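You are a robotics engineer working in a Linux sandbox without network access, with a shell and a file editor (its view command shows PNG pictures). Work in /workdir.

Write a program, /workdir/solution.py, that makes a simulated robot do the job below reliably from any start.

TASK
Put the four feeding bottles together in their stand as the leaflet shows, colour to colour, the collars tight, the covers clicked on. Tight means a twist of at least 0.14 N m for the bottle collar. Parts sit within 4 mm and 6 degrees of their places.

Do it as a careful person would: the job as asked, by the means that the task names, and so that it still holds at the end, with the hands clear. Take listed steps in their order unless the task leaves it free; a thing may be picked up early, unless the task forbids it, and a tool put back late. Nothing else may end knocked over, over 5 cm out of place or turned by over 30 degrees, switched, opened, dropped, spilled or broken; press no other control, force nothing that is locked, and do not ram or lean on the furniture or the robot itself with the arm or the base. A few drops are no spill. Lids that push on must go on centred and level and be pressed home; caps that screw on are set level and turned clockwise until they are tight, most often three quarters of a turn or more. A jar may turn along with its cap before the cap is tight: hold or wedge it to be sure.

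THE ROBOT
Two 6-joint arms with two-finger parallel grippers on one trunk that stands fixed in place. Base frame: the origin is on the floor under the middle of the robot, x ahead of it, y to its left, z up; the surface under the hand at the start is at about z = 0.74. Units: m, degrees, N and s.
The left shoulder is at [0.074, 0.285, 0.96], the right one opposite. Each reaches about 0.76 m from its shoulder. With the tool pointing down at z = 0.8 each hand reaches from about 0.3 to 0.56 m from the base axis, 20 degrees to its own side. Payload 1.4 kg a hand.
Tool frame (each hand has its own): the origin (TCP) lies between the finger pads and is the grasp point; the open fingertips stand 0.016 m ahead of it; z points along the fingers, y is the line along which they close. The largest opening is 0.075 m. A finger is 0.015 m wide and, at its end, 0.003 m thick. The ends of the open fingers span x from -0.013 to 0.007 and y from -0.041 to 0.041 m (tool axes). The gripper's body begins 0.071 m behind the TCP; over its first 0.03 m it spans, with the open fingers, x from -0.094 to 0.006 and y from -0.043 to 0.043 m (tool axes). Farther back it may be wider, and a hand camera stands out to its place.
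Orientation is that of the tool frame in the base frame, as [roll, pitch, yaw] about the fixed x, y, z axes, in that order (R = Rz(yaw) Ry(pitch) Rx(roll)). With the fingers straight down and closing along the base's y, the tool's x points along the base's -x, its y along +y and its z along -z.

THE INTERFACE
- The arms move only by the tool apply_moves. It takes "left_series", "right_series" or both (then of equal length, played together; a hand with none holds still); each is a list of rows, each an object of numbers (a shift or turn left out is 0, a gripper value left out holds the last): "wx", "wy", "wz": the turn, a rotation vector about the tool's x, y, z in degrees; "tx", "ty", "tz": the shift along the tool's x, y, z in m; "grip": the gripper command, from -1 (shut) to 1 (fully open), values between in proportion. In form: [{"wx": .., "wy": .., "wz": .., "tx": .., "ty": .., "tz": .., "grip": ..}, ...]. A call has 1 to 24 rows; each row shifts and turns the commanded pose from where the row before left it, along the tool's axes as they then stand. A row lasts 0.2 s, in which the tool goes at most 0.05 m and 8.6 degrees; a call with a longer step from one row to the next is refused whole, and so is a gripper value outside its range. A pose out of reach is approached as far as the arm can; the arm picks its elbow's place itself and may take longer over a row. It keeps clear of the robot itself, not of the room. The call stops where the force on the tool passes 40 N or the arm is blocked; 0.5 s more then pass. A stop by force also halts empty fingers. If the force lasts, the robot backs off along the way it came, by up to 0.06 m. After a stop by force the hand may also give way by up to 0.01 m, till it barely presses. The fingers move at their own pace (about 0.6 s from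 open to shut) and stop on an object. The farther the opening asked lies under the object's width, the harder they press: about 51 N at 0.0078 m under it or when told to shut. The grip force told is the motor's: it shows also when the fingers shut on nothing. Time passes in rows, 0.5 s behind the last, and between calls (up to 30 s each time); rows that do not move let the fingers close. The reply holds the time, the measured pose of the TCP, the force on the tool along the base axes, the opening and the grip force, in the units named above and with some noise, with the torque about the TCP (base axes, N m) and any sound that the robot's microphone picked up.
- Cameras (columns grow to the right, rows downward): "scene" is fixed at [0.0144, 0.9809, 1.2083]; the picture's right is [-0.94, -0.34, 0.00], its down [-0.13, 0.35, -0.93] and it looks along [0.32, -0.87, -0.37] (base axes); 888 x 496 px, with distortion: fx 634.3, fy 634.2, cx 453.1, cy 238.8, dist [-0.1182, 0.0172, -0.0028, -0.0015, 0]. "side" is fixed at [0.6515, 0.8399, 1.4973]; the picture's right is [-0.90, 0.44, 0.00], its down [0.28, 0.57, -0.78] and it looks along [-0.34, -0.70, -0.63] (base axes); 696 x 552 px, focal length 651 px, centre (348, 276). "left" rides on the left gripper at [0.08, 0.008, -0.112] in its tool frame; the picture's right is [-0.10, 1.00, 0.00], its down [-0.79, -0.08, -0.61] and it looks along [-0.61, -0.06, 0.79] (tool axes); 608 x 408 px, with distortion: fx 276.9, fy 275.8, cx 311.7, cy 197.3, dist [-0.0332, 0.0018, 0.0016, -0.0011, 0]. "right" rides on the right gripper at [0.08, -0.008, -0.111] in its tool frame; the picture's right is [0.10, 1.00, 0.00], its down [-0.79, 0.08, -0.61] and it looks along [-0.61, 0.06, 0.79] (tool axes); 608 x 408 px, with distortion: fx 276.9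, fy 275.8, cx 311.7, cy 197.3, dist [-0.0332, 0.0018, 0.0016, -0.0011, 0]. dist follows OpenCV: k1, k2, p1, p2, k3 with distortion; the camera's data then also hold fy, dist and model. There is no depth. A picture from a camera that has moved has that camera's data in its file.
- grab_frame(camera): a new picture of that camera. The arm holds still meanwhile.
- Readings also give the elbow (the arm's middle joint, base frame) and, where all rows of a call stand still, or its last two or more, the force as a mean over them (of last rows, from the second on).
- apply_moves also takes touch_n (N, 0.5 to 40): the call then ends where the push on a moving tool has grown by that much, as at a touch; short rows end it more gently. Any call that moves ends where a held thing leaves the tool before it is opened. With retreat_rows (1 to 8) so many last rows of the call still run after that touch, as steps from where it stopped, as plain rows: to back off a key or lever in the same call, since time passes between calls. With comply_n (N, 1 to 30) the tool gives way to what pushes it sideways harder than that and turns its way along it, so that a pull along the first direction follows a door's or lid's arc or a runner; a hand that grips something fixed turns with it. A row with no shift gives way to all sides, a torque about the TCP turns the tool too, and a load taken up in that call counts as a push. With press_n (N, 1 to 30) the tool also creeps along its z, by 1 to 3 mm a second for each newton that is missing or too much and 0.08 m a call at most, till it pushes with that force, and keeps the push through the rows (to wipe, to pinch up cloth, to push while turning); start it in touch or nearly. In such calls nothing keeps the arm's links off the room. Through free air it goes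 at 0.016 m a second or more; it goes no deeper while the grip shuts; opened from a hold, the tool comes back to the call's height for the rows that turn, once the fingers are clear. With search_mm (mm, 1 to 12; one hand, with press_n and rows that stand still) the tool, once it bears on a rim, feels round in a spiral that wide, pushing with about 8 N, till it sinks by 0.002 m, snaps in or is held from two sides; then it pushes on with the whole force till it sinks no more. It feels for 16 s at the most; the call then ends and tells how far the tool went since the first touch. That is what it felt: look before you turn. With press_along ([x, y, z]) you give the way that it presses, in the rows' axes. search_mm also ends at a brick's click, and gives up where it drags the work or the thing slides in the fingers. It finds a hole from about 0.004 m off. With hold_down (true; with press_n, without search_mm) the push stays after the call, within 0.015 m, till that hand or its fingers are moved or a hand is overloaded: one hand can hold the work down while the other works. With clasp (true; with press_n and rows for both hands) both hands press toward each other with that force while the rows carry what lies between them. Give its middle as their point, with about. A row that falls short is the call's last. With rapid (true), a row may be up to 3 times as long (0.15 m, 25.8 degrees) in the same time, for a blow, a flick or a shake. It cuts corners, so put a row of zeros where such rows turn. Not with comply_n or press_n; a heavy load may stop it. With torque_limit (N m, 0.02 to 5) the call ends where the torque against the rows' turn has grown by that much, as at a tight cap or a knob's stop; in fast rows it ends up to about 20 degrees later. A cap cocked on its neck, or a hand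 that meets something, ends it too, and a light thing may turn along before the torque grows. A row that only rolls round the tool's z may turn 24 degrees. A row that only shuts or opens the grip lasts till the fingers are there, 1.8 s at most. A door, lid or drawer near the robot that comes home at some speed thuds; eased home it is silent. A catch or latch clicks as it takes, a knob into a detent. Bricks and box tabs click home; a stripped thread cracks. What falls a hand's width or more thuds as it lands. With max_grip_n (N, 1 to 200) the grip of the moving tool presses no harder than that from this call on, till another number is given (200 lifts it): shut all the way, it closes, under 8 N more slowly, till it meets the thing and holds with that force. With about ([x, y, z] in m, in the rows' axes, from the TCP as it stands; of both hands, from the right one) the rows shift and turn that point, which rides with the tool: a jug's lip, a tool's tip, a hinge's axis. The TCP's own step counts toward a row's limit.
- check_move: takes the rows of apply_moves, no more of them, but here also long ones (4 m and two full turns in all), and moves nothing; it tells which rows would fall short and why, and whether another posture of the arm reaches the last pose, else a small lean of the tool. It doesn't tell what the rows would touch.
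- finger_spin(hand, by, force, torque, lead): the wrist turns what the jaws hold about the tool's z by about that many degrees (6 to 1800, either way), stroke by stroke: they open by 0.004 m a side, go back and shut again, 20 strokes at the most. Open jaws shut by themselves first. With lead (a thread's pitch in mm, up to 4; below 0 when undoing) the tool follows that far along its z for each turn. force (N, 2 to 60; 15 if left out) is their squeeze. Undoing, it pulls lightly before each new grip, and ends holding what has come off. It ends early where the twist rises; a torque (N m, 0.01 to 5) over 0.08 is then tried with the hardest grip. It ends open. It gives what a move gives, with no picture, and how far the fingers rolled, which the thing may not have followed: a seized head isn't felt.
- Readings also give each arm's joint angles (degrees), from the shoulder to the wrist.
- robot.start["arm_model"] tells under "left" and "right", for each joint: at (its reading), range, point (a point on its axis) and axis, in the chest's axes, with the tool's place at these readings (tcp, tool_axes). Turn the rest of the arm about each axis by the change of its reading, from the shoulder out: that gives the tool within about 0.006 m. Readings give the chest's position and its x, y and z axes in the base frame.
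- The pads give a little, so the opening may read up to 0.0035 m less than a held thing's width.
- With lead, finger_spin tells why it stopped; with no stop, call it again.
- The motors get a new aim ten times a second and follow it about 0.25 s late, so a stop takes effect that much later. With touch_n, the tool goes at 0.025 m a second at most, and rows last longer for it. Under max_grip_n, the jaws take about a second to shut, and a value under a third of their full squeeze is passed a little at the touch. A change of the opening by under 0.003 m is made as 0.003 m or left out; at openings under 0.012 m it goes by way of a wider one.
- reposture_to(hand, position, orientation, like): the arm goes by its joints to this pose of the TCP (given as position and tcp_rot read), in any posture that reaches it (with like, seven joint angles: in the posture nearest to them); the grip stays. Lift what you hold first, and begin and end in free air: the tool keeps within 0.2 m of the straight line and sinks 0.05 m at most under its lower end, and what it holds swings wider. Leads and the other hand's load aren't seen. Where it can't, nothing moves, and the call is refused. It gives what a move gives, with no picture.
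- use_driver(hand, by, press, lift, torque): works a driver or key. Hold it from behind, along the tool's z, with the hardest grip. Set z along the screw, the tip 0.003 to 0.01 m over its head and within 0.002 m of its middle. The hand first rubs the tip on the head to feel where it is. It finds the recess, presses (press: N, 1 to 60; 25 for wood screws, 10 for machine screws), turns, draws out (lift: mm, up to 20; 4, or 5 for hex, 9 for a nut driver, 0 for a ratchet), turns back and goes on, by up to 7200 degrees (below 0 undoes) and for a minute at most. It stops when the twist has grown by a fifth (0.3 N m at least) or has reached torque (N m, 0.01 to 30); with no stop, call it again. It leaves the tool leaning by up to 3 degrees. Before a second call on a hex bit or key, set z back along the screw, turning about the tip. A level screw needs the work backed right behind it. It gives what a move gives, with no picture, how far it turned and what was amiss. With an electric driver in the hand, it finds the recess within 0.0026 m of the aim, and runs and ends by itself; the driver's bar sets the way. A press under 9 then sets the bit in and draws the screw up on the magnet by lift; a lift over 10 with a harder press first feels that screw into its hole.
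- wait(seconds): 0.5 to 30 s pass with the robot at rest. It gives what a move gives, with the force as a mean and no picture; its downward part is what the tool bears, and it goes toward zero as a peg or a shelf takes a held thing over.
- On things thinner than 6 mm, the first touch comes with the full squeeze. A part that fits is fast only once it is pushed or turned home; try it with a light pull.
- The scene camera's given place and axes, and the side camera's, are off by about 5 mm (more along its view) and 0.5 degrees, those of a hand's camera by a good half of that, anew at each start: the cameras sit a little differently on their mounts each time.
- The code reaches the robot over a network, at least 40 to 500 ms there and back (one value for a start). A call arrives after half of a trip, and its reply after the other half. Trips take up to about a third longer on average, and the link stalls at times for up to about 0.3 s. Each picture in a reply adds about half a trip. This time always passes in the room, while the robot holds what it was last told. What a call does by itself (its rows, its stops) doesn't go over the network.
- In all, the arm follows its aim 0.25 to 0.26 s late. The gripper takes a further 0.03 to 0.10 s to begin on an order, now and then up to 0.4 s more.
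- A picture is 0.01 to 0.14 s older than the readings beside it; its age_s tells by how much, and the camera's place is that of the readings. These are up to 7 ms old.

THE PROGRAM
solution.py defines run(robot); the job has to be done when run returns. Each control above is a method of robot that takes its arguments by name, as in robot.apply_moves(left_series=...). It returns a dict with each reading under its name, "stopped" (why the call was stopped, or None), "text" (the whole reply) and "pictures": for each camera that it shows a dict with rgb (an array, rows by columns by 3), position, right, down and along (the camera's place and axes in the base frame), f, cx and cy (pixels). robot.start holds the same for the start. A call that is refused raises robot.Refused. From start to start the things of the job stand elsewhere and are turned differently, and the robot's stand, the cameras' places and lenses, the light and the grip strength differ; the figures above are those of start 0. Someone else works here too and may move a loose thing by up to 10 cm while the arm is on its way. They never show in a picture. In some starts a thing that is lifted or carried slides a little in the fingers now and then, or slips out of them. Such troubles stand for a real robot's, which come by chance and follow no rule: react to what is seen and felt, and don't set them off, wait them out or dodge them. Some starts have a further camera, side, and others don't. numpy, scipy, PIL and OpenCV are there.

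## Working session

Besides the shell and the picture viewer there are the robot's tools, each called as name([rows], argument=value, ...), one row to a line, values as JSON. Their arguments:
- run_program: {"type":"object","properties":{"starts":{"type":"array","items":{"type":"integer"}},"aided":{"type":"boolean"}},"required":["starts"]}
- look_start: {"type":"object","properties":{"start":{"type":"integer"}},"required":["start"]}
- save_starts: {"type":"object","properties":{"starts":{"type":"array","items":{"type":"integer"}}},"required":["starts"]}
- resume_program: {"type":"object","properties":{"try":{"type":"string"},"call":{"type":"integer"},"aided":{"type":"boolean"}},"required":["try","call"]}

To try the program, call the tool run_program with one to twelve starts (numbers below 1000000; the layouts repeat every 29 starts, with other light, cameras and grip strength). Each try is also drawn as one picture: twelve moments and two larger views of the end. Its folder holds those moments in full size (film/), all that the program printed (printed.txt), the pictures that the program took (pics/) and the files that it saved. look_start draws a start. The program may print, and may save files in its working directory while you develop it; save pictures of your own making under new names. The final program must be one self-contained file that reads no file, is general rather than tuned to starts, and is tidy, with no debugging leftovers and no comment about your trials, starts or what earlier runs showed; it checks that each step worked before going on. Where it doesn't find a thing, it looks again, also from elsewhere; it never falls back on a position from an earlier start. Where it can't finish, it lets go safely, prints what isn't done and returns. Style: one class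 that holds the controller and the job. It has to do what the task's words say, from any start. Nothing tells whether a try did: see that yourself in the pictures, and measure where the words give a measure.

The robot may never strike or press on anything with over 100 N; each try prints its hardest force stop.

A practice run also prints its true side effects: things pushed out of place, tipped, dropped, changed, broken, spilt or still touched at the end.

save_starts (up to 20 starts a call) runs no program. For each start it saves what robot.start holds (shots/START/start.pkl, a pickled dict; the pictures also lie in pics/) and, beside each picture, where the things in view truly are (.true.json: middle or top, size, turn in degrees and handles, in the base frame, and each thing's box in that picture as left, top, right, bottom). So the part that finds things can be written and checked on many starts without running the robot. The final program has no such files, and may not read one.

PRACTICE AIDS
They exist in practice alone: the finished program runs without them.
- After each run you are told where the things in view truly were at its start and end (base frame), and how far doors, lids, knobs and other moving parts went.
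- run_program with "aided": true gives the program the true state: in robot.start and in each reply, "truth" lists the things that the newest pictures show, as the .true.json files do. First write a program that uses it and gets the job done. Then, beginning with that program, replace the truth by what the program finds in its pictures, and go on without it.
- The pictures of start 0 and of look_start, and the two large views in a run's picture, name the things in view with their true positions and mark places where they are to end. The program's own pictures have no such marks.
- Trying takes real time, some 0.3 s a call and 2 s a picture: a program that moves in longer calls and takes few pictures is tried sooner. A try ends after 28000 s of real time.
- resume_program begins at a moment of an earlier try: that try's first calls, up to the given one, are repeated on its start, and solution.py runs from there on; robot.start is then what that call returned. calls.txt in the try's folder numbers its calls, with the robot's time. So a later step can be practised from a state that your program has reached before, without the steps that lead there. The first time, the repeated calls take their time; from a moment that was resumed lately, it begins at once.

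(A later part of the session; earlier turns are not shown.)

View /workdir/v/a.jpg

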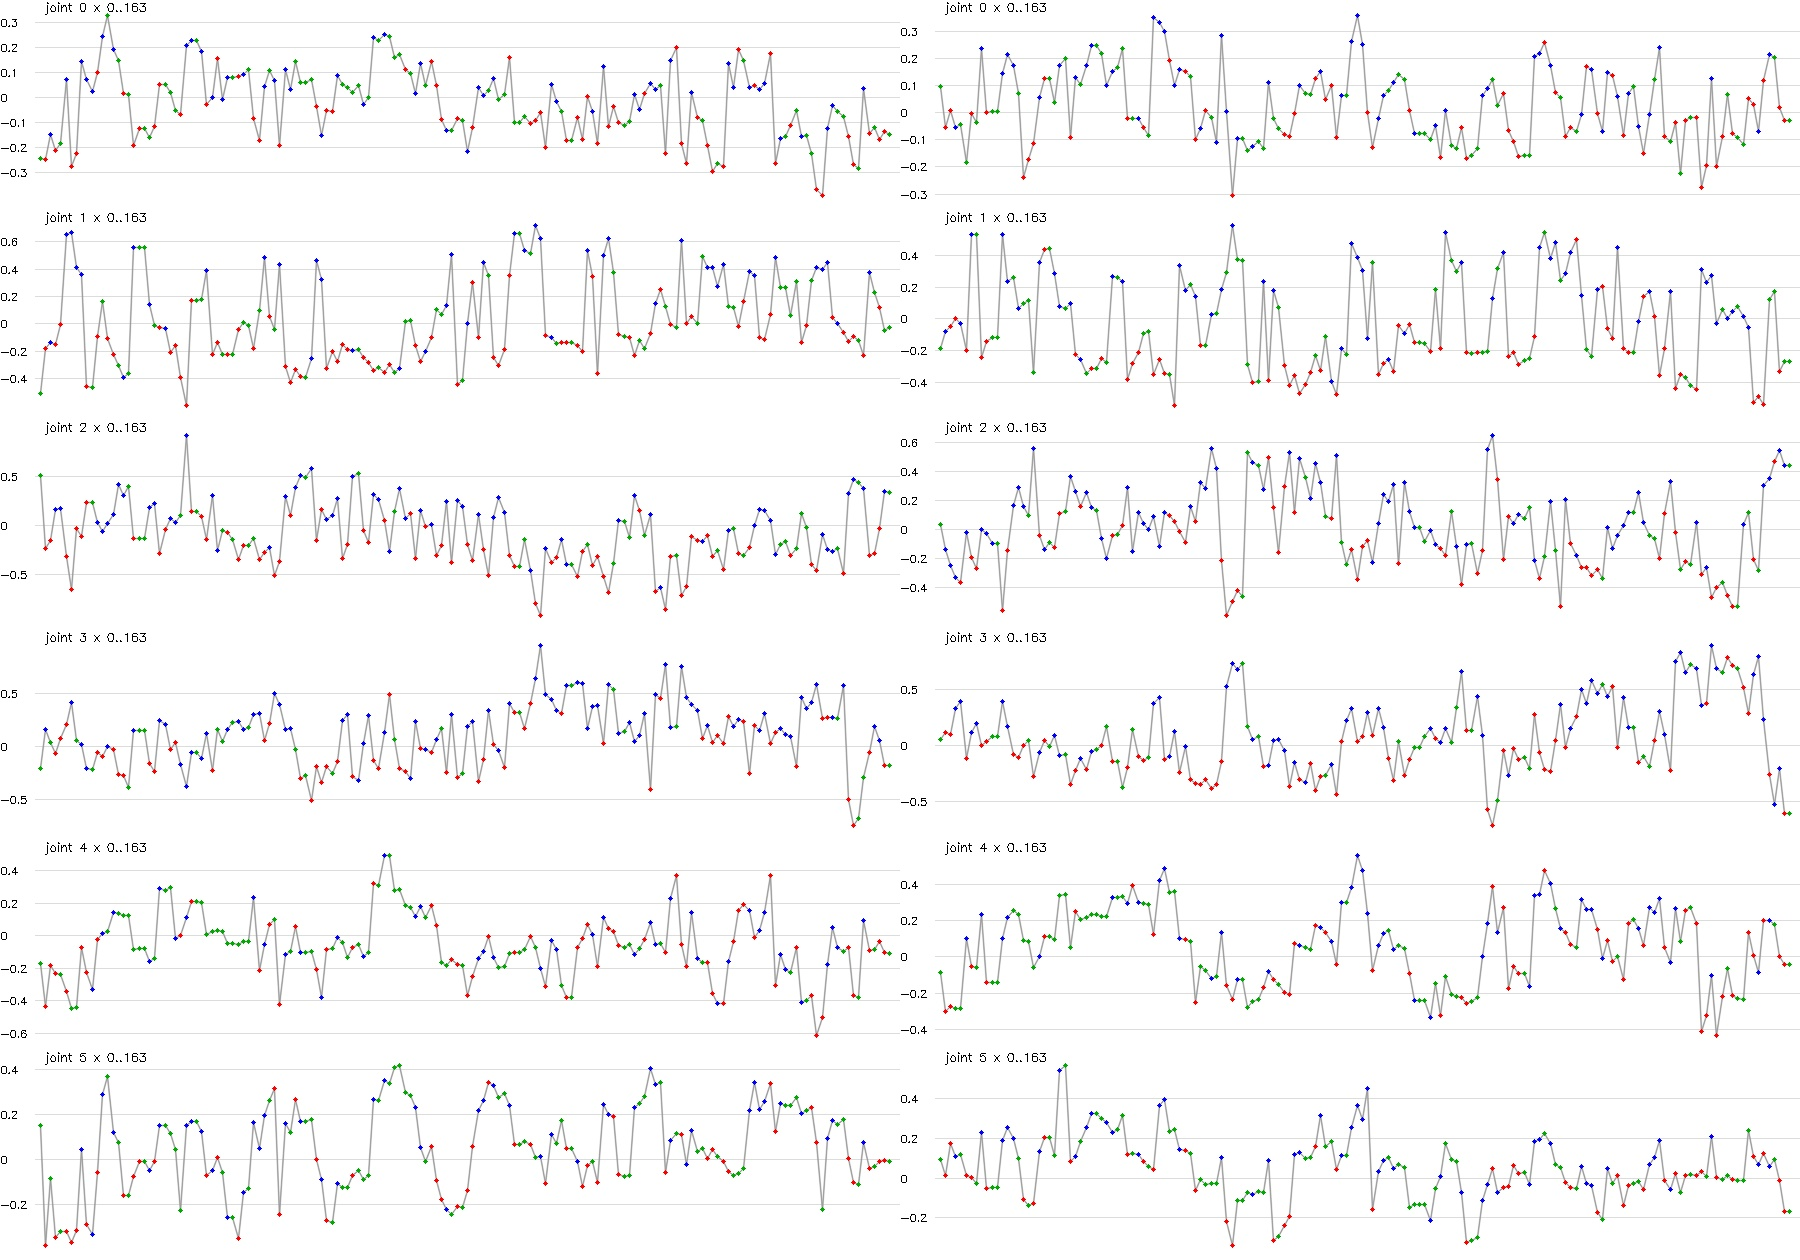

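```bash
cd /workdir; wc -l src/*.py; cat src/a_head.py src/b_geom.py
```

```text
  108 src/a_head.py
  200 src/b_geom.py
  166 src/c_vis.py
  366 src/d_see.py
  191 src/e_move.py
  116 src/f_survey.py
   79 src/g_plan.py
  125 src/h_handle.py
  303 src/i_job.py
 1654 total
"""Puts four feeding bottles together in their stand.

Every part is a turned shape. The hand cameras find the parts by colour and outline, and one Kalman
filter keeps their poses together with the errors of the arms' readings. Each part is then picked
up, measured in the fingers, fitted and checked, in the order of the leaflet.
"""
from types import SimpleNamespace as Record

import cv2
import numpy as np
from scipy.spatial.transform import Rotation

DEG = np.pi / 180
UP = np.array([0.0, 0.0, 1.0])
TABLE = 0.74

# The robot. Joint angles are counted so that both arms have the same equations.
SIDE = {"left": 1, "right": -1}
LINKS = np.array([0.264, 0.2522, 0.0741])
SHOULDER_OFFSET = 0.02
ELBOW_STRAIGHT = 13.76 * DEG
WRIST_TO_TCP = np.array([0.0443, 0.0, 0.166])
JOINT_LOW = np.array([-125, -80, 34, -86, -80, -117]) * DEG
JOINT_HIGH = np.array([125, 110, 165, 87, 80, 117]) * DEG
JOINT_STIFFNESS = np.array([80, 80, 80, 10, 10, 10])  # N m per radian
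JOINT_GIVE = np.array([0, 0.05, 0.1, 0.5, 1.5, 0]) * DEG  # per N m of the arm's own weight
FULL_GAP = 0.075
PINCH = np.array([0.002, 0.0, 0.009])  # the middle of the fingers' ends
FINGERTIP = np.array([0.002, 0.0, 0.016])
# Cuts through a finger: z, least x, greatest x and thickness, in the tool frame.
FINGER = np.array([[15, -3, 7.5, 2], [8, -7, 7.5, 3], [0, -13, 7.5, 3.5], [-14, -25, 8, 6.5],
                   [-28, -35, 8, 13], [-47, -50, 8, 22], [-62, -92, 8, 23]]) / 1000
# Balls (x, y, z, radius) that fill the gripper's body, the wrist and the camera.
HAND = np.array([[x, y, -85, 17] for x in (-79, -56, -32, -9) for y in (-28, 0, 28)]
                + [[-44, 0, -120, 36], [-44, 0, -160, 36], [-90, 0, -165, 38], [5, 0, -140, 14],
                   [30, 0, -135, 12], [55, 0, -130, 12], [85, 0, -118, 23]]) / 1000

# An arm's share of the filter's state, with the spread expected of each entry.
BASE_SHIFT, BASE_TURN, OFFSET, DRIFT = slice(0, 3), slice(3, 6), slice(6, 12), slice(12, 18)
GIVE, MOUNT_SHIFT, MOUNT_TURN = slice(18, 20), slice(20, 23), slice(23, 26)
ARM_SPREAD = np.r_[0.012, 0.005, 0.006, np.array([0.4, 0.8, 0.4, 0.4, 0.6, 0.7, 3.5, 3, 3]) * DEG,
                   np.array([0.05, 0.05, 0.07, 0.12, 0.12, 0.1]) * DEG, 0.3, 0.3,
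                   0.003, 0.003, 0.004, np.full(3, 0.3 * DEG)]
ARM_SIZE = len(ARM_SPREAD)

# The parts: profiles (radius, height) in mm, and the circles that show on them.
COLOURS = ("pink", "blue", "yellow", "green")
PROFILES = {kind: np.array([(0, points[0][1])] + points + [(0, points[-1][1])]) / 1000 for kind, points in {
    "ring": [(30.6, 6.5), (31.1, 35.7)],
    "bottle": [(20.4, 0), (25.1, 4.5), (25.3, 39.4), (25.3, 93.5), (17.5, 109), (18.5, 113.2),
               (17.9, 122.8), (17.3, 123.6)],
    "vent": [(4.4, 0), (4.6, 63), (13.4, 75.3), (13.5, 88.8), (17.1, 89.2), (17.3, 91.4),
             (11.3, 91.8), (7.2, 97.5)],
    "teat": [(16.7, 0), (17.4, 2.1), (14.6, 2.6), (13.6, 14.4), (11.6, 18.9), (10, 21.5), (6.4, 27),
             (5.2, 37.5), (2.4, 40)],
    "collar": [(23.8, 0), (24.1, 10.3), (22.5, 13.9), (20, 21.1)],
    "cover": [(24.7, 0), (24.6, 23.6), (21.6, 37.5), (17, 49.1), (13.7, 50.9)],
}.items()}
RIM, HOLE, LABEL_FOOT, LABEL_TOP = range(4)
LABEL = (0.0394, 0.0935)
CIRCLES = {"collar": [(0.0138, 0.021, HOLE)],
           "bottle": [(0.0253, LABEL[0], LABEL_FOOT), (0.0253, LABEL[1], LABEL_TOP)]}
# Hue from and to, saturation from and to, least chroma, least brightness. Two paints look deeper in the shade.
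PAINTS = [("pink", 305, 350, 0.22, 2, 22, 0), ("blue", 204, 235, 0.52, 2, 22, 0),
          ("green", 100, 156, 0.33, 2, 20, 0),
          ("yellow", 29, 68, 0.33, 2, 48, 0), ("yellow", 33, 60, 0.66, 2, 21, 0),
          ("pale blue", 186, 221, 0.11, 0.56, 14, 65), ("pale blue", 183, 209, 0.35, 2, 13, 25)]
PAINTED_MIDDLE = {"ring": 0.022, "bottle": 0.066, "vent": 0.064, "teat": 0.014, "collar": 0.01, "cover": 0.025}
# How far a part's axis leans from upright when it rests on the table; first the usual way, then on its side.
RESTING_TILTS = {"ring": [0], "bottle": [0, 90], "vent": [82], "teat": [0, 109], "collar": [0, 88, 180],
                 "cover": [0, 92, 180]}
# Cylinders (radius, from height, to height) that enclose each part.
HULLS = {kind: np.array(cylinders) / 1000 for kind, cylinders in {
    "ring": [(31, 0, 36)], "bottle": [(25.3, 0, 102), (20, 102, 124)],
    "vent": [(4.6, 0, 66), (13.5, 68, 97), (17.3, 89, 92)], "teat": [(17.4, 0, 3), (14.5, 3, 20), (8, 20, 40)],
    "collar": [(24, 0, 21)], "cover": [(24.7, 0, 30), (22.5, 30, 51)], "post": [(10, 0, 45)]}.items()}
# Grips: where along the axis, the width there, and the opening to come with. Parts are fitted with the first.
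GRIPS = {kind: [Record(height=height / 1000, width=width / 1000, opening=opening / 1000)
                for height, width, opening in grips] for kind, grips in {
    "bottle": [(83, 50, 68), (55, 50, 60), (117, 36, 48)], "vent": [(90, 34, 47), (80, 27, 38), (58, 9, 22)],
    "teat": [(13.5, 28, 46), (32, 11, 24)], "collar": [(11, 48, 64), (11, 48, 56)],
    "cover": [(20, 49, 66), (38, 43, 53)]}.items()}
# How each part is handled, in the leaflet's order: the grip force, the best angle between its axis and the tool,
# the heights to pause at over its seat, that seat's height over the bottle's foot, and where along its axis
# the part rests on the seat.
HANDLING = {kind: Record(**dict(zip("force lean pauses seat rim".split(), row))) for kind, row in {
    "bottle": (30, 15, (0.05, 0.035), 0.0, 0.0), "vent": (20, 65, (0.105, 0.04), 0.034, 0.089),
    "teat": (6, 15, (0.035, 0.015), 0.126, 0.0), "collar": (25, 10, (0.062, 0.03), 0.1145, 0.0),
    "cover": (10, 10, (0.06, 0.03), 0.122, 0.0)}.items()}
TEAT_SQUASH = 0.2
TIGHT_SEAT = 0.111
TIGHT_TORQUE = 0.28
WEDGE = 9 * DEG
MOST_SETBACKS = 9
LEANS = np.arange(-180, 180, 5) * DEG
SPINS = np.arange(0, 360, 10) * DEG
STANDOFF = 0.065

# The left hand's views of the table, mirrored for the right: x and y looked at, azimuth, tilt, distance.
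SURVEY = [(0.42, 0.05, -70, 5, 0.39), (0.40, -0.10, -75, 20, 0.42), (0.26, 0.12, -90, 0, 0.38),
          (0.40, 0.30, -90, 0, 0.39), (0.56, 0.15, -25, 25, 0.42), (0.62, 0.10, -30, 42, 0.48),
          (0.58, 0.42, 10, 22, 0.42), (0.34, 0.42, 25, 0, 0.39), (0.40, 0.58, 85, 15, 0.42),
          (0.40, 0.36, 90, 5, 0.39), (0.36, 0.22, 55, 2, 0.37), (0.33, -0.02, -95, 32, 0.42)]
# The fixtures: half the length and half the depth of their footprints.
STAND, RACK, LEAFLET = (0.18, 0.044), (0.118, 0.028), (0.21, 0.03)
PLATE = 0.008
DETOUR = 1.5
RESTING_COST = 0.8


# ---------------------------------------------------------------- geometry

def norm(v):
    return np.linalg.norm(v, axis=-1)


def unit(v):
    return v / (norm(v)[..., None] + 1e-12)


def ramp(x, low, high):
    return np.clip((x - low) / (high - low), 0, 1)


def heading(angle):
    return np.stack([np.cos(angle), np.sin(angle), 0 * angle], -1)


def turn(axis, angle):
    """Rotation matrices about the coordinate axis of that number."""
    i, j = (axis + 1) % 3, (axis + 2) % 3
    rot = np.zeros(np.shape(angle) + (3, 3))
    rot[..., axis, axis] = 1
    rot[..., i, i] = rot[..., j, j] = np.cos(angle)
    rot[..., j, i] = np.sin(angle)
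    rot[..., i, j] = -rot[..., j, i]
    return rot


def rotation(vector):
    return Rotation.from_rotvec(np.array(vector)).as_matrix()


def rotation_vector(rot):
    return Rotation.from_matrix(rot).as_rotvec()


def axes_round(axis):
    """A rotation matrix whose z is the given axis and whose y is level, or nearly."""
    y = unit(np.cross(axis, UP if abs(axis[2]) < 0.9 else [1, 0, 0]))
    return np.stack([np.cross(y, axis), y, axis], 1)


def axes_at(tilts):
    """Axes that lean from upright by these angles (degrees), all the way round."""
    return [np.sin(tilt) * heading(azimuth) + np.cos(tilt) * UP for tilt in np.multiply(tilts, DEG)
            for azimuth in np.linspace(0, 2 * np.pi, max(1, round(24 * np.sin(tilt))), endpoint=False)]


def angle_between(one, other):
    return np.arctan2(norm(np.cross(one, other)), one @ other)


def make_pose(position, rot):
    pose = np.zeros(np.broadcast_shapes(np.shape(position)[:-1], np.shape(rot)[:-2]) + (4, 4))
    pose[..., :3, :3], pose[..., :3, 3], pose[..., 3, 3] = rot, position, 1
    return pose


def shifted(pose, shift):
    return make_pose(pose[..., :3, 3] + shift, pose[..., :3, :3])


def between(start, end, share):
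    """Poses on the straight way from one pose to another."""
    swing = rotation_vector(end[:3, :3] @ start[:3, :3].T)
    return make_pose(start[:3, 3] + share * (end - start)[:3, 3], rotation(share * swing) @ start[:3, :3])


def steps_between(start, end, shift, swing):
    """Poses that lead straight to the end, in steps no longer than this shift and this turn."""
    angle = norm(rotation_vector(end[:3, :3] @ start[:3, :3].T))
    count = int(max(norm((end - start)[:3, 3]) / shift, angle / swing)) + 1
    return between(start, end, np.arange(1, count + 1)[:, None] / count)


def carry(pose, points):
    """Points given in a frame, expressed outside it."""
    return points @ np.swapaxes(pose[..., :3, :3], -1, -2) + pose[..., None, :3, 3]


def outside_by(beyond):
    """The distance from a box-like shape, given how far a point lies beyond each pair of its faces."""
    return norm(np.maximum(beyond, 0)) + np.minimum(beyond.max(-1), 0)


def from_box(points, pose, half):
    return outside_by(np.abs((points - pose[:3, 3]) @ pose[:3, :3]) - half)


def swung(pose, pivot, vectors):
    """A pose turned about a point by each of these rotation vectors."""
    rot = rotation(vectors)
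    return make_pose(pivot - rot @ pivot, rot) @ pose


def aligned(pose, foot, axis, new_foot, new_axis):
    """A pose that goes along with a part from one place to another."""
    swing = unit(np.cross(axis, new_axis)) * angle_between(axis, new_axis)
    return shifted(swung(pose, foot, swing), new_foot - foot)


def poses_round(place, axis, leans, point):
    """Tool poses that have a point of the tool at a place, for each lean from an axis and each spin round it."""
    rot = axes_round(axis) @ turn(2, SPINS) @ turn(1, np.pi - leans)[:, None]
    return make_pose(place - rot @ point, rot)


def tool_pose(position, azimuth, tilt, roll=0):
    """The tool pointing down, tilted towards an azimuth and rolled about its z (degrees)."""
    return make_pose(position, turn(2, azimuth * DEG) @ turn(1, np.pi - tilt * DEG) @ turn(2, roll * DEG))


# ---------------------------------------------------------------- kinematics

def other_hand(hand):
    return next(name for name in SIDE if name != hand)


def arm_base(hand):
    return np.array([0.06, 0.3 * SIDE[hand], 0.96])


def forward(q):
    """Shoulder, elbow, forearm's end and wrist, and the tool's pose, all from the arm's base."""
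    swing = turn(2, q[..., 0])
    lean = np.cumsum(q[..., 1:4], -1) - [0, ELBOW_STRAIGHT, 0]
    links = LINKS[:, None] * np.stack([np.sin(lean), 0 * lean, np.cos(lean)], -1)
    points = np.cumsum(np.concatenate([0 * links[..., :1, :], links], -2), -2) + [SHOULDER_OFFSET, 0, 0]
    points = points @ np.swapaxes(swing, -1, -2)
    rot = swing @ turn(1, lean[..., 2]) @ turn(0, q[..., 4]) @ turn(2, q[..., 5])
    return points, make_pose(points[..., 3, :] + rot @ WRIST_TO_TCP, rot)


def inverse(pose):
    """Joint angles for a tool pose given from the arm's base; out of reach, the elbow is straight."""
    wrist = pose[..., :3, 3] - pose[..., :3, :3] @ WRIST_TO_TCP
    swing = np.arctan2(wrist[..., 1], wrist[..., 0])
    rot = turn(2, -swing) @ pose[..., :3, :3]
    pitch = np.arctan2(rot[..., 0, 2], rot[..., 2, 2]) % (2 * np.pi)
    out = norm(wrist[..., :2]) - SHOULDER_OFFSET - LINKS[2] * np.sin(pitch)
    up = wrist[..., 2] - LINKS[2] * np.cos(pitch)
    upper, fore = LINKS[:2]
    bend = np.arccos(np.clip((out ** 2 + up ** 2 - upper ** 2 - fore ** 2) / (2 * upper * fore), -1, 1))
    lift = np.arctan2(out, up) - np.arctan2(fore * np.sin(bend), upper + fore * np.cos(bend))
    elbow = bend + ELBOW_STRAIGHT
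    return np.stack([swing, lift, elbow, pitch - lift - elbow, -np.arcsin(np.clip(rot[..., 1, 2], -1, 1)),
                     np.arctan2(rot[..., 1, 0], rot[..., 1, 1])], -1)


def joint_errors(state, q):
    """True minus read joint angles: fixed offsets, a drift, and the give under the arm's weight."""
    points, tool = forward(q)
    wrist, along = points[..., 3:, :], tool[..., None, :3, 2]
    centres = np.concatenate([(points[..., :3, :] + points[..., 1:, :]) / 2, wrist + 0.065 * along], -2)
    weights = 9.8 * np.array([1.5, 1.0, 0.45, 1.1])
    across = heading(q[..., 0] + np.pi / 2)
    axes = [across] * 3 + [(tool[..., :3, :3] @ turn(2, -q[..., 5]))[..., 0]]
    sag = np.zeros(np.shape(q))
    for k, axis in enumerate(axes):
        moment = np.cross(UP, weights[k:] @ (centres[..., k:, :] - points[..., k:k + 1, :]))
        sag[..., k + 1] = JOINT_GIVE[k + 1] * (axis * moment).sum(-1)
    errors = state[..., OFFSET] + state[..., DRIFT] + sag
    errors[..., 3:5] += state[..., GIVE] * sag[..., 3:5]
    return errors


def yielding(q, point, force):
    """How far each joint's aim has to lead for a point of the tool to push with a force."""
    places = forward(q[..., None, :] + 1e-6 * np.eye(7, 6))[1][..., :3, :] @ np.r_[point, 1]
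    work = (places * force[..., None, :]).sum(-1)
    return (work[..., :6] - work[..., 6:]) / 1e-6 * (1 / JOINT_STIFFNESS + JOINT_GIVE)


def parked(hand):
    return inverse(tool_pose([0.16, 0.22 * SIDE[hand], 0.06], 55 * SIDE[hand], 10))


def true_base(hand, state):
    return make_pose(arm_base(hand) + state[..., BASE_SHIFT], rotation(state[..., BASE_TURN]))


def true_arm(hand, state, q):
    """Where the arm's joints and its tool truly are when the joints read q."""
    points, tool = forward(q + joint_errors(state, q + state[..., OFFSET]))
    base = true_base(hand, state)
    return carry(base, points), base @ tool


def joints_for(hand, state, pose):
    """The joint readings at which the tool truly has that pose."""
    q = inverse(np.linalg.inv(true_base(hand, state)) @ pose)
    return q - joint_errors(state, q - joint_errors(state, q) + state[OFFSET])


def read_pose(reply, hand):
    rot = Rotation.from_euler("xyz", reply[hand + "_tcp_rot"], degrees=True).as_matrix()
    return make_pose(np.array(reply[hand + "_position"]) - arm_base(hand), rot)
```

```bash
cd /workdir; cat src/e_move.py
```

```text
    # ------------------------------------------------------------ keeping clear

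    def balls(self, hand, q, gap, load=None):
        """Balls (x, y, z, radius) that fill the arm, the hand and a held part, for each set of joint angles."""
        points, tool = true_arm(hand, self.arms[hand].state, q)
        local = [HAND]
        for z, near, far, thick in FINGER:
            radius = thick / 2
            for x in np.linspace(near + radius, far - radius, 3 if z > -0.05 else 4):
                local.append([[x, side * (gap / 2 + radius), z, radius] for side in (1, -1)])
        if load:
            for radius, low, high in HULLS[load.kind]:
                heights = np.linspace(low, high, 2 + int((high - low) / max(radius, 0.012)))
                heights = np.clip(heights, min(low + radius * 0.6, high), max(high - radius * 0.6, low))
                local.append([[*(load.foot + height * load.axis), radius * 1.1] for height in heights])
        local = np.concatenate(local)
        shares = np.array([[0, 1, 0, 0], [0, 0.67, 0.33, 0], [0, 0.33, 0.67, 0], [0, 0, 1, 0], [0, 0, 0.4, 0.6]])
        centres = np.concatenate([carry(tool, local[:, :3]), shares @ points], -2)
        return centres, np.r_[local[:, 3], np.full(len(shares), 0.045)]

    def clearance(self, hand, q, other_q, gap, load=None, skip=()):
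        """The least distance of the arm from the other arm and everything else, for each set of joint angles."""
        centres, radii = self.balls(hand, q, gap, load)
        low, high = centres.min((0, 1)) - 0.12, centres.max((0, 1)) + 0.12
        room = centres[..., 2] - TABLE + 0.003  # the table's height is known better than the rest
        things = [(part.kind, part.foot, part.axis) for part in self.parts
                  if part.known and not part.hand and not any(part is other for other in skip)]
        for kind, foot, axis in things + self.posts:
            if (low - 0.06 < foot).all() and (foot < high + 0.06).all():
                near = norm(centres - foot) < 0.2
                offsets = centres[near] - foot
                along = offsets @ axis
                out = norm(offsets - along[:, None] * axis)
                for radius, start, end in HULLS[kind]:
                    beyond = np.stack([out - radius, np.maximum(start - along, along - end)], -1)
                    room[near] = np.minimum(room[near], outside_by(beyond))
        for box in self.fixtures():
            room = np.minimum(room, from_box(centres, *box))
        others, sizes = self.balls(other_hand(hand), other_q, FULL_GAP)
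        for centre, size in zip(others, sizes):
            if size > 0.01 and (low < centre).all() and (centre < high).all():
                room = np.minimum(room, norm(centres - centre) - size - 0.01)
        return (room - radii).min(-1)

    def headroom(self, hand, q):
        """How far the arm and its load keep above any loose part, wherever that may have been put."""
        centres, radii = self.balls(hand, q, self.gap(hand), self.arms[hand].held)
        bottles = any(part.kind == "bottle" and not part.fitted and not part.hand for part in self.parts)
        return (centres[..., 2] - radii).min(-1) - TABLE - (0.135 if bottles else 0.065)

    def costs(self, hand, poses, ways, gap, skip=()):
        """How awkward each pose is, with the straight way out of it; infinite where it can't be used."""
        cost = np.full(poses.shape[:-2], np.inf)
        rough = inverse(shifted(poses, -arm_base(hand)))
        usable = ((rough > JOINT_LOW - 5 * DEG) & (rough < JOINT_HIGH + 5 * DEG)).all(-1) & (poses[..., 2, 2] < 0.2)
        ways = np.broadcast_to(ways, cost.shape + (3,))[usable]
        path = shifted(poses[usable][:, None], np.array([[0], [0.2], [0.55], [1]]) * ways[:, None])
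        if len(path):
            q = self.solve(hand, path)
            margin = np.minimum(q - JOINT_LOW, JOINT_HIGH - q).min(1)
            each = 2 * np.exp(-margin / (6 * DEG)).sum(1) + 0.3 * np.abs(q[:, 0, 4])
            each[margin.min(1) < 1.5 * DEG] = np.inf
            for k, weight in enumerate((1.0, 0.7, 0.7, 0.7)):
                left = np.isfinite(each)
                if left.any():
                    room = self.clearance(hand, q[left, k], parked(other_hand(hand)), gap, skip=skip)
                    each[left] += np.where(room > 0.002, weight * (3 * np.exp(-room / 0.004)
                                                                   + 0.5 * np.exp(-room / 0.015)), np.inf)
            cost[usable] = each
        return cost

    def route(self, hand, goal):
        """Joint angles to pass on a free way to the goal."""
        start, given = self.joints(hand), (self.joints(other_hand(hand)), self.gap(hand), self.arms[hand].held)
        ends = self.clearance(hand, np.array([start, goal]), *given)

        def safety(path):
            """The share of the wanted margin that a path keeps; near its ends less margin is wanted."""
            q = np.concatenate([np.linspace(a, b, 2 + int(np.abs(b - a).max() / (2.5 * DEG)))
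                                for a, b in zip(path, path[1:])])
            tcp, room = forward(q)[1][:, :3, 3], self.clearance(hand, q, *given)
            away = norm(tcp - tcp[[0, -1], None])
            shares = (room + 0.003 - np.minimum(ends, 0.01)[:, None]) / (0.3 * away + 1e-6)
            aside = norm((tcp - tcp[[0, -1], None])[..., :2]).min(0)
            low = (self.headroom(hand, q) < 0) & (aside > 0.08)
            return min(np.maximum(shares.max(0), room / 0.03).min(), 1 - 0.4 * low.any())

        def raised(q, rise):
            pose = forward(q)[1]
            pose = shifted(pose, rise * (UP - 0.4 * heading(q[0])))
            return np.clip(inverse(pose), JOINT_LOW, JOINT_HIGH)

        paths = [[start, raised(start, up), raised(goal, down), goal]
                 for up in (0, 0.05, 0.1, 0.16, 0.22) for down in (0, 0.05, 0.1, 0.16, 0.22)]
        for _ in range(150):
            path = paths[self.random.integers(25)]
            via = raised((start + goal) / 2 + self.random.normal(0, 15 * DEG, 6), self.random.uniform(0, 0.25))
            paths.append(path[:2] + [via] + path[2:])
        best, safest = 0.15, None
        for tried, path in enumerate(sorted(paths, key=lambda path: norm(np.diff(path, axis=0)).sum())):
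            share = safety(path)
            if share > best:
                best, safest = share, path
            if best >= 1 - tried / 150:
                break
        if safest is None:
            raise RuntimeError(f"the {hand} arm has no free way")
        return safest

    # ------------------------------------------------------------ moving

    def call(self, name, **arguments):
        self.reply = getattr(self.robot, name)(**arguments)
        self.heard += str(self.reply.get("heard") or "")
        return self.reply["stopped"]

    def play(self, hand, poses, pushing=False, **options):
        """Moves through poses given as readings. Returns why the robot stopped early, if it did."""
        arm = self.arms[hand]
        poses = np.concatenate([[arm.aim]] + [steps_between(start, end, 0.048, 8.3 * DEG)
                                              for start, end in zip([arm.aim, *poses], poses)])
        steps = np.linalg.inv(poses[:-1]) @ poses[1:]
        rows = [dict(zip(("tx", "ty", "tz", "wx", "wy", "wz"), row.tolist()))
                for row in np.c_[steps[:, :3, 3], rotation_vector(steps[:, :3, :3]) / DEG]]
        if norm(steps[-1, :3, 3]) > 0.012:
            rows.append({"tx": 0.0})  # time for the arm to catch up
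        for first in range(0, len(rows), 24):
            if self.call("apply_moves", **{hand + "_series": rows[first:first + 24]}, **options):
                break
        # Friction scatters the arm round its aim, so a small miss counts only in part.
        reached = read_pose(self.reply, hand)
        small = norm((reached - poses[-1])[:3, 3]) < 0.005
        share = 1.0 if self.reply["stopped"] else 0.0 if pushing else 0.5 if small else 1.0
        arm.aim = between(poses[-1], reached, share)
        return self.reply["stopped"]

    def go(self, hand, poses, **options):
        if self.play(hand, poses, **options):
            raise RuntimeError(f"the {hand} arm was stopped: {self.reply['stopped']}")

    def glide(self, hand, pose, step=0.025):
        """Moves straight to a true pose."""
        self.go(hand, steps_between(self.arms[hand].aim, forward(self.solve(hand, pose))[1], step, 6 * DEG))

    def rise(self, hand, height):
        self.glide(hand, shifted(self.tool(hand), height * UP))

    def bear(self, hand, poses, point, forces, way=-UP, **options):
        """Moves through true poses while a point of the tool pushes that way with these forces."""
        q = self.solve(hand, np.broadcast_to(poses, (len(forces), 4, 4)))
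        return self.play(hand, forward(q + yielding(q, point, np.c_[forces] * way))[1], pushing=True, **options)

    def miss(self, hand, pose, point=PINCH):
        """How far a point of the tool is from where that pose has it, and by what angle the tool is off."""
        tool = self.tool(hand)
        return (pose - tool)[:3] @ np.r_[point, 1], norm(rotation_vector(pose[:3, :3] @ tool[:3, :3].T))

    def settle(self, hand, pose, within=0.001, point=PINCH):
        """Repeats a straight move till the soft joints have got there."""
        for tried in range(7):
            shift, angle = self.miss(hand, pose, point)
            if norm(shift) < within and angle < 0.5 * DEG + 5 * within:
                break
            if tried > 1 and norm(shift) > 0.008:
                raise RuntimeError(f"the {hand} hand does not get to its place")
            self.glide(hand, pose)

    def travel(self, hand, q):
        """Goes to these joint angles by a free way."""
        path = self.route(hand, q)
        path[0] = inverse(self.arms[hand].aim)
        poses = []
        for start, goal in zip(path, path[1:]):
            fine = forward(np.linspace(start, goal, 200))[1]
            steps = np.linalg.inv(fine[:-1]) @ fine[1:]
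            rows = np.cumsum(np.maximum(norm(steps[:, :3, 3]) / 0.042,
                                        norm(rotation_vector(steps[:, :3, :3])) / (7.5 * DEG)))
            if rows[-1] > 0.01:
                count = int(rows[-1]) + 1
                poses.extend(fine[1:][np.searchsorted(rows, np.arange(1, count + 1) / count * rows[-1] - 1e-9)])
        if poses:
            self.go(hand, poses)

    def set_gap(self, hand, gap, force=200):
        grip = float(np.clip(2 * gap / FULL_GAP - 1, -1, 1))
        self.call("apply_moves", **{hand + "_series": [{"grip": grip}]}, max_grip_n=force)

    def park(self, hand):
        if norm(parked(hand) - self.joints(hand)) > 10 * DEG:
            self.travel(hand, parked(hand))
```

```bash
cd /workdir; cat src/g_plan.py src/h_handle.py
```

```text
    # ------------------------------------------------------------ planning

    def grasps(self, hand, part, grip, place=None, way=None, leans=slice(None)):
        """For each angle between tool and part, the best tool pose that holds it at a place, and its cost.

        Without a place, the part is where it lies. The hand comes along the given way, or else along its fingers.
        """
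        foot, axis = place or self.where(part)
        poses = poses_round(foot + grip.height * axis, axis, LEANS, PINCH)
        ways = -STANDOFF * poses[leans, :, :3, 2] if way is None else way
        cost = np.full(poses.shape[:2], np.inf)
        cost[leans] = self.costs(hand, poses[leans], ways, grip.opening, [part] if place else [])
        return poses[np.arange(len(LEANS)), cost.argmin(1)], cost.min(1)

    def free_spots(self, part, near, tilt):
        """Places on the table for a part that rests at that tilt, the roomiest and nearest first."""
        low, high = self.work_area
        spots = np.array([[x, y, TABLE + 0.01] for x in np.arange(low[0], high[0], 0.03)
                          for y in np.arange(low[1], high[1], 0.03)])
        room = np.full(len(spots), 0.12)
        for other in self.parts:
            if other.known and not other.hand and other is not part:
                for share in (0, 1):
                    end = other.foot + share * PROFILES[other.kind][-1, 1] * other.axis
                    size = {"ring": 0.075, "bottle": 0.05}.get(other.kind, 0.025)
                    room = np.minimum(room, norm((spots - end)[:, :2]) - size)
        for box in self.fixtures():
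            room = np.minimum(room, from_box(spots, *box))
        length = PROFILES[part.kind][-1, 1] * (tilt > 0)
        merit = np.where(room > max(0.04, 0.01 + length / 2), room - 0.25 * norm((spots - near)[:, :2]), -np.inf)
        while np.isfinite(merit.max()):
            spot = spots[merit.argmax()] * [1, 1, 0]
            merit[norm((spots - spot)[:, :2]) < 0.05] = -np.inf
            for axis in axes_at([tilt])[::3]:
                yield spot + (TABLE + resting_height(part.kind, axis)) * UP - length / 2 * axis * [1, 1, 0], axis

    def plan(self, part, seat=None):
        """How to bring a part to a seat, or without one out of the way.

        Gives the cost, the hand, the grip, the pose to pick it in, and a spot if it is to be set down first.
        """
        how, usual, best = HANDLING[part.kind], GRIPS[part.kind][0], Record(cost=np.inf)
        awkward = ((LEANS / DEG - how.lean) / 50) ** 2
        awkward = np.minimum(awkward, 0.5 + awkward[::-1])
        fits = {hand: self.grasps(hand, part, usual, (seat, UP), how.pauses[0] * UP)[1] + awkward
                for hand in SIDE if seat is not None}
        picks = [(hand, grip, *self.grasps(hand, part, grip)) for hand in SIDE for grip in GRIPS[part.kind]]

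        def consider(hand, grip, poses, total, spot):
            if total.min() < best.cost:
                vars(best).update(cost=total.min(), hand=hand, grip=grip, pose=poses[total.argmin()], spot=spot)

        for hand, grip, poses, cost in picks:
            if fits and grip is usual:
                consider(hand, grip, poses, cost + fits[hand], None)
        giver, _, _, cost = min(picks, key=lambda pick: pick[3].min())
        taker = min(fits, key=lambda hand: fits[hand].min(), default=giver)
        enough = cost.min() + (fits[taker].min() + RESTING_COST if fits else 0) + DETOUR + 2 * RESTING_COST
        near = np.array([0.38, 0.12 * (SIDE[taker] + SIDE[giver]), TABLE])
        for tilt in RESTING_TILTS[part.kind][:2 if part.axis[2] < -0.4 else 1]:
            for tried, spot in enumerate(self.free_spots(part, near, tilt)):
                if best.cost <= enough + tried / 20 or tried > 80:
                    break
                onward = min(((self.grasps(hand, part, usual, spot, leans=np.isfinite(cost))[1] + cost).min()
                              for hand, cost in fits.items()), default=0)
                for hand, grip, poses, cost in picks:
                    total = cost + DETOUR + onward + (grip is not usual)
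                    if total.min() < best.cost:
                        total += self.grasps(hand, part, grip, spot, 0.03 * UP, np.isfinite(cost))[1]
                        consider(hand, grip, poses, total, spot)
        return best

    def plan_without(self, other, part, seat):
        """The cost of bringing a part to its seat if another part were out of the way."""
        other.known = False
        cost = self.plan(part, seat).cost
        other.known = True
        return cost

    # ------------------------------------------------------------ handling

    def pick(self, part, plan):
        """Takes a part up as planned, following it with the camera on the way in."""
        hand, pose, how, planned = plan.hand, plan.pose, HANDLING[part.kind], self.where(part)
        self.park(other_hand(hand))
        self.set_gap(hand, plan.grip.opening)
        self.travel(hand, self.solve(hand, shifted(pose, -STANDOFF * pose[:3, 2])))
        for short, within in ((0.025, 0.003), (0.0, 0.0015)):
            self.doubt([part], [0.002, 0.002, 0], [0, 0, 0.03])
            self.look(hand)
            part.lost |= part.share > 0.4 and part.match < 0.4
            goal = aligned(pose, *planned, *self.where(part))
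            if part.lost or norm((goal - pose)[:3, 3]) > 0.008 or angle_between(planned[1], part.axis) > 10 * DEG:
                raise RuntimeError("it is not where it was")
            self.glide(hand, shifted(goal, -(short + 0.003) * goal[:3, 2]), 0.012)
            self.settle(hand, shifted(goal, -short * goal[:3, 2]), within)
        self.set_gap(hand, 0, how.force)
        if not 0.5 * plan.grip.width < self.gap(hand) < plan.grip.opening - 0.003:
            part.lost = True
            raise RuntimeError("the fingers have missed it")
        tool = self.tool(hand)
        at_stand = from_box(part.foot, *self.stand()) < 0.02 or part.foot[2] > TABLE + 0.03
        foot, axis = ([1, 0, 1] * (vector @ tool[:3, :3]) for vector in (part.foot - tool[:3, 3], part.axis))
        part.hand, part.grip, self.arms[hand].held = hand, plan.grip, part
        self.set_part(part, foot, axis, [0.001, 0.001, 0.001], 0.01)
        self.rise(hand, how.pauses[0] if at_stand else 0.03)
        self.check_hold(part)

    def check_hold(self, part, strict=True):
        """Measures how a part lies in the fingers. Returns how far it has slid."""
        if self.gap(part.hand) < 0.003:
            raise RuntimeError("it has slipped out of the fingers")
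        foot, axis = part.foot.copy(), part.axis.copy()
        self.doubt([part], [0.0012, 0.0002, 0.0012], [0.003, 0.02, 0.003], PINCH)
        view = self.look(part.hand)
        if part.match < 0.7:
            self.find_in_fingers(view, part)
        if strict and part.match < 0.45 and part.share > 0.15:
            raise RuntimeError("it does not show in the fingers")
        return max(norm(part.foot - foot), 0.05 * angle_between(part.axis, axis))

    def placing(self, part, foot, axis, drop):
        """The best tool pose in which to bring the held part down on a place; None if there is none."""
        poses = swung(aligned(self.tool(part.hand), *self.where(part), foot, axis), foot, np.c_[SPINS] * axis)
        cost = self.costs(part.hand, poses, drop * UP, part.grip.opening)
        return poses[cost.argmin()] if np.isfinite(cost.min()) else None

    def put(self, part, place, pauses, strict=True):
        """Sets the held part down where place() says, and lets go. It is checked at two heights on the way."""
        hand, (high, low) = part.hand, pauses

        def above(height):
            return shifted(aligned(pose, *self.where(part, pose), *place()), height * UP)

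        for _ in range(4):
            pose = self.placing(part, *place(), high)
            if pose is None:
                raise RuntimeError("the hand cannot put it there")
            self.travel(hand, self.solve(hand, above(high)))
            if self.check_hold(part, strict) < 0.005:
                break
        self.settle(hand, above(high), 0.002, part.foot)
        self.glide(hand, above(low + 0.002), 0.015)
        self.check_hold(part, strict and part.kind != "vent")
        self.settle(hand, above(low), 0.0012, part.foot)
        self.glide(hand, above(0.003), 0.006)
        self.bear(hand, above(0), part.foot, [1.5, 3, 3])
        short = self.where(part)[0][2] - place()[0][2]
        self.bear(hand, above(short), part.foot, [1.5, 0])
        if self.gap(hand) < 0.003:
            raise RuntimeError("it has slipped out of the fingers")
        if strict and short > (0.02 if part.kind == "vent" else 0.008):
            raise RuntimeError("it does not go down on its place")
        self.let_go(hand)

    def let_go(self, hand):
        """Opens the fingers; a part that they held is taken to be where it was then."""
        part = self.arms[hand].held
        if part:
            self.set_part(part, *self.where(part), 0.004, 0.1)
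            part.hand = self.arms[hand].held = None
        self.set_gap(hand, part.grip.opening if part else self.gap(hand) + 0.014)

    def lay_down(self, part, planned=None):
        """Sets the held part down on the table, at the planned spot or at one that the hand can get to."""
        hand, near = part.hand, self.where(part)[0]
        spots = [spot for tilt in RESTING_TILTS[part.kind] for spot in self.free_spots(part, near, tilt)]
        for spot in [planned] * bool(planned) + spots:
            if self.placing(part, *spot, 0.03) is not None:
                self.put(part, lambda: spot, (0.03, 0.012), strict=False)
                lying = abs(spot[1][2]) < 0.9
                self.set_part(part, *spot, [0.004, 0.004, 0.0003], np.array([0.005, 0.005, 0.1]) * lying)
                self.rise(hand, 0.05)
                self.look(hand)
                return
        raise RuntimeError("there is no room to set it down")

    def free_hand(self, hand):
        """After a setback: opens the fingers, lifts the hand clear, and lays down what it still holds."""
        part = self.arms[hand].held
        self.call("wait", seconds=0.5)
        if part and self.gap(hand) < 0.003:
            self.let_go(hand)
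            part.known, part.lost, part.foot[2] = False, True, TABLE
        elif not part and self.reply[hand + "_gripper_force"] > 2:
            self.let_go(hand)
        if self.tool(hand)[2, 3] < TABLE + 0.22:
            self.rise(hand, HANDLING[part.kind].pauses[0] if self.arms[hand].held else 0.05)
        if self.arms[hand].held:
            self.check_hold(part, strict=False)
            self.lay_down(part)

    def recover(self):
        for hand, arm in self.arms.items():
            for _ in range(3):
                try:
                    self.free_hand(hand)
                    break
                except (RuntimeError, self.robot.Refused) as trouble:
                    print(f"The {hand} hand is not free yet: {trouble}.")
            if arm.held:
                arm.held.lost = True
                self.let_go(hand)
```

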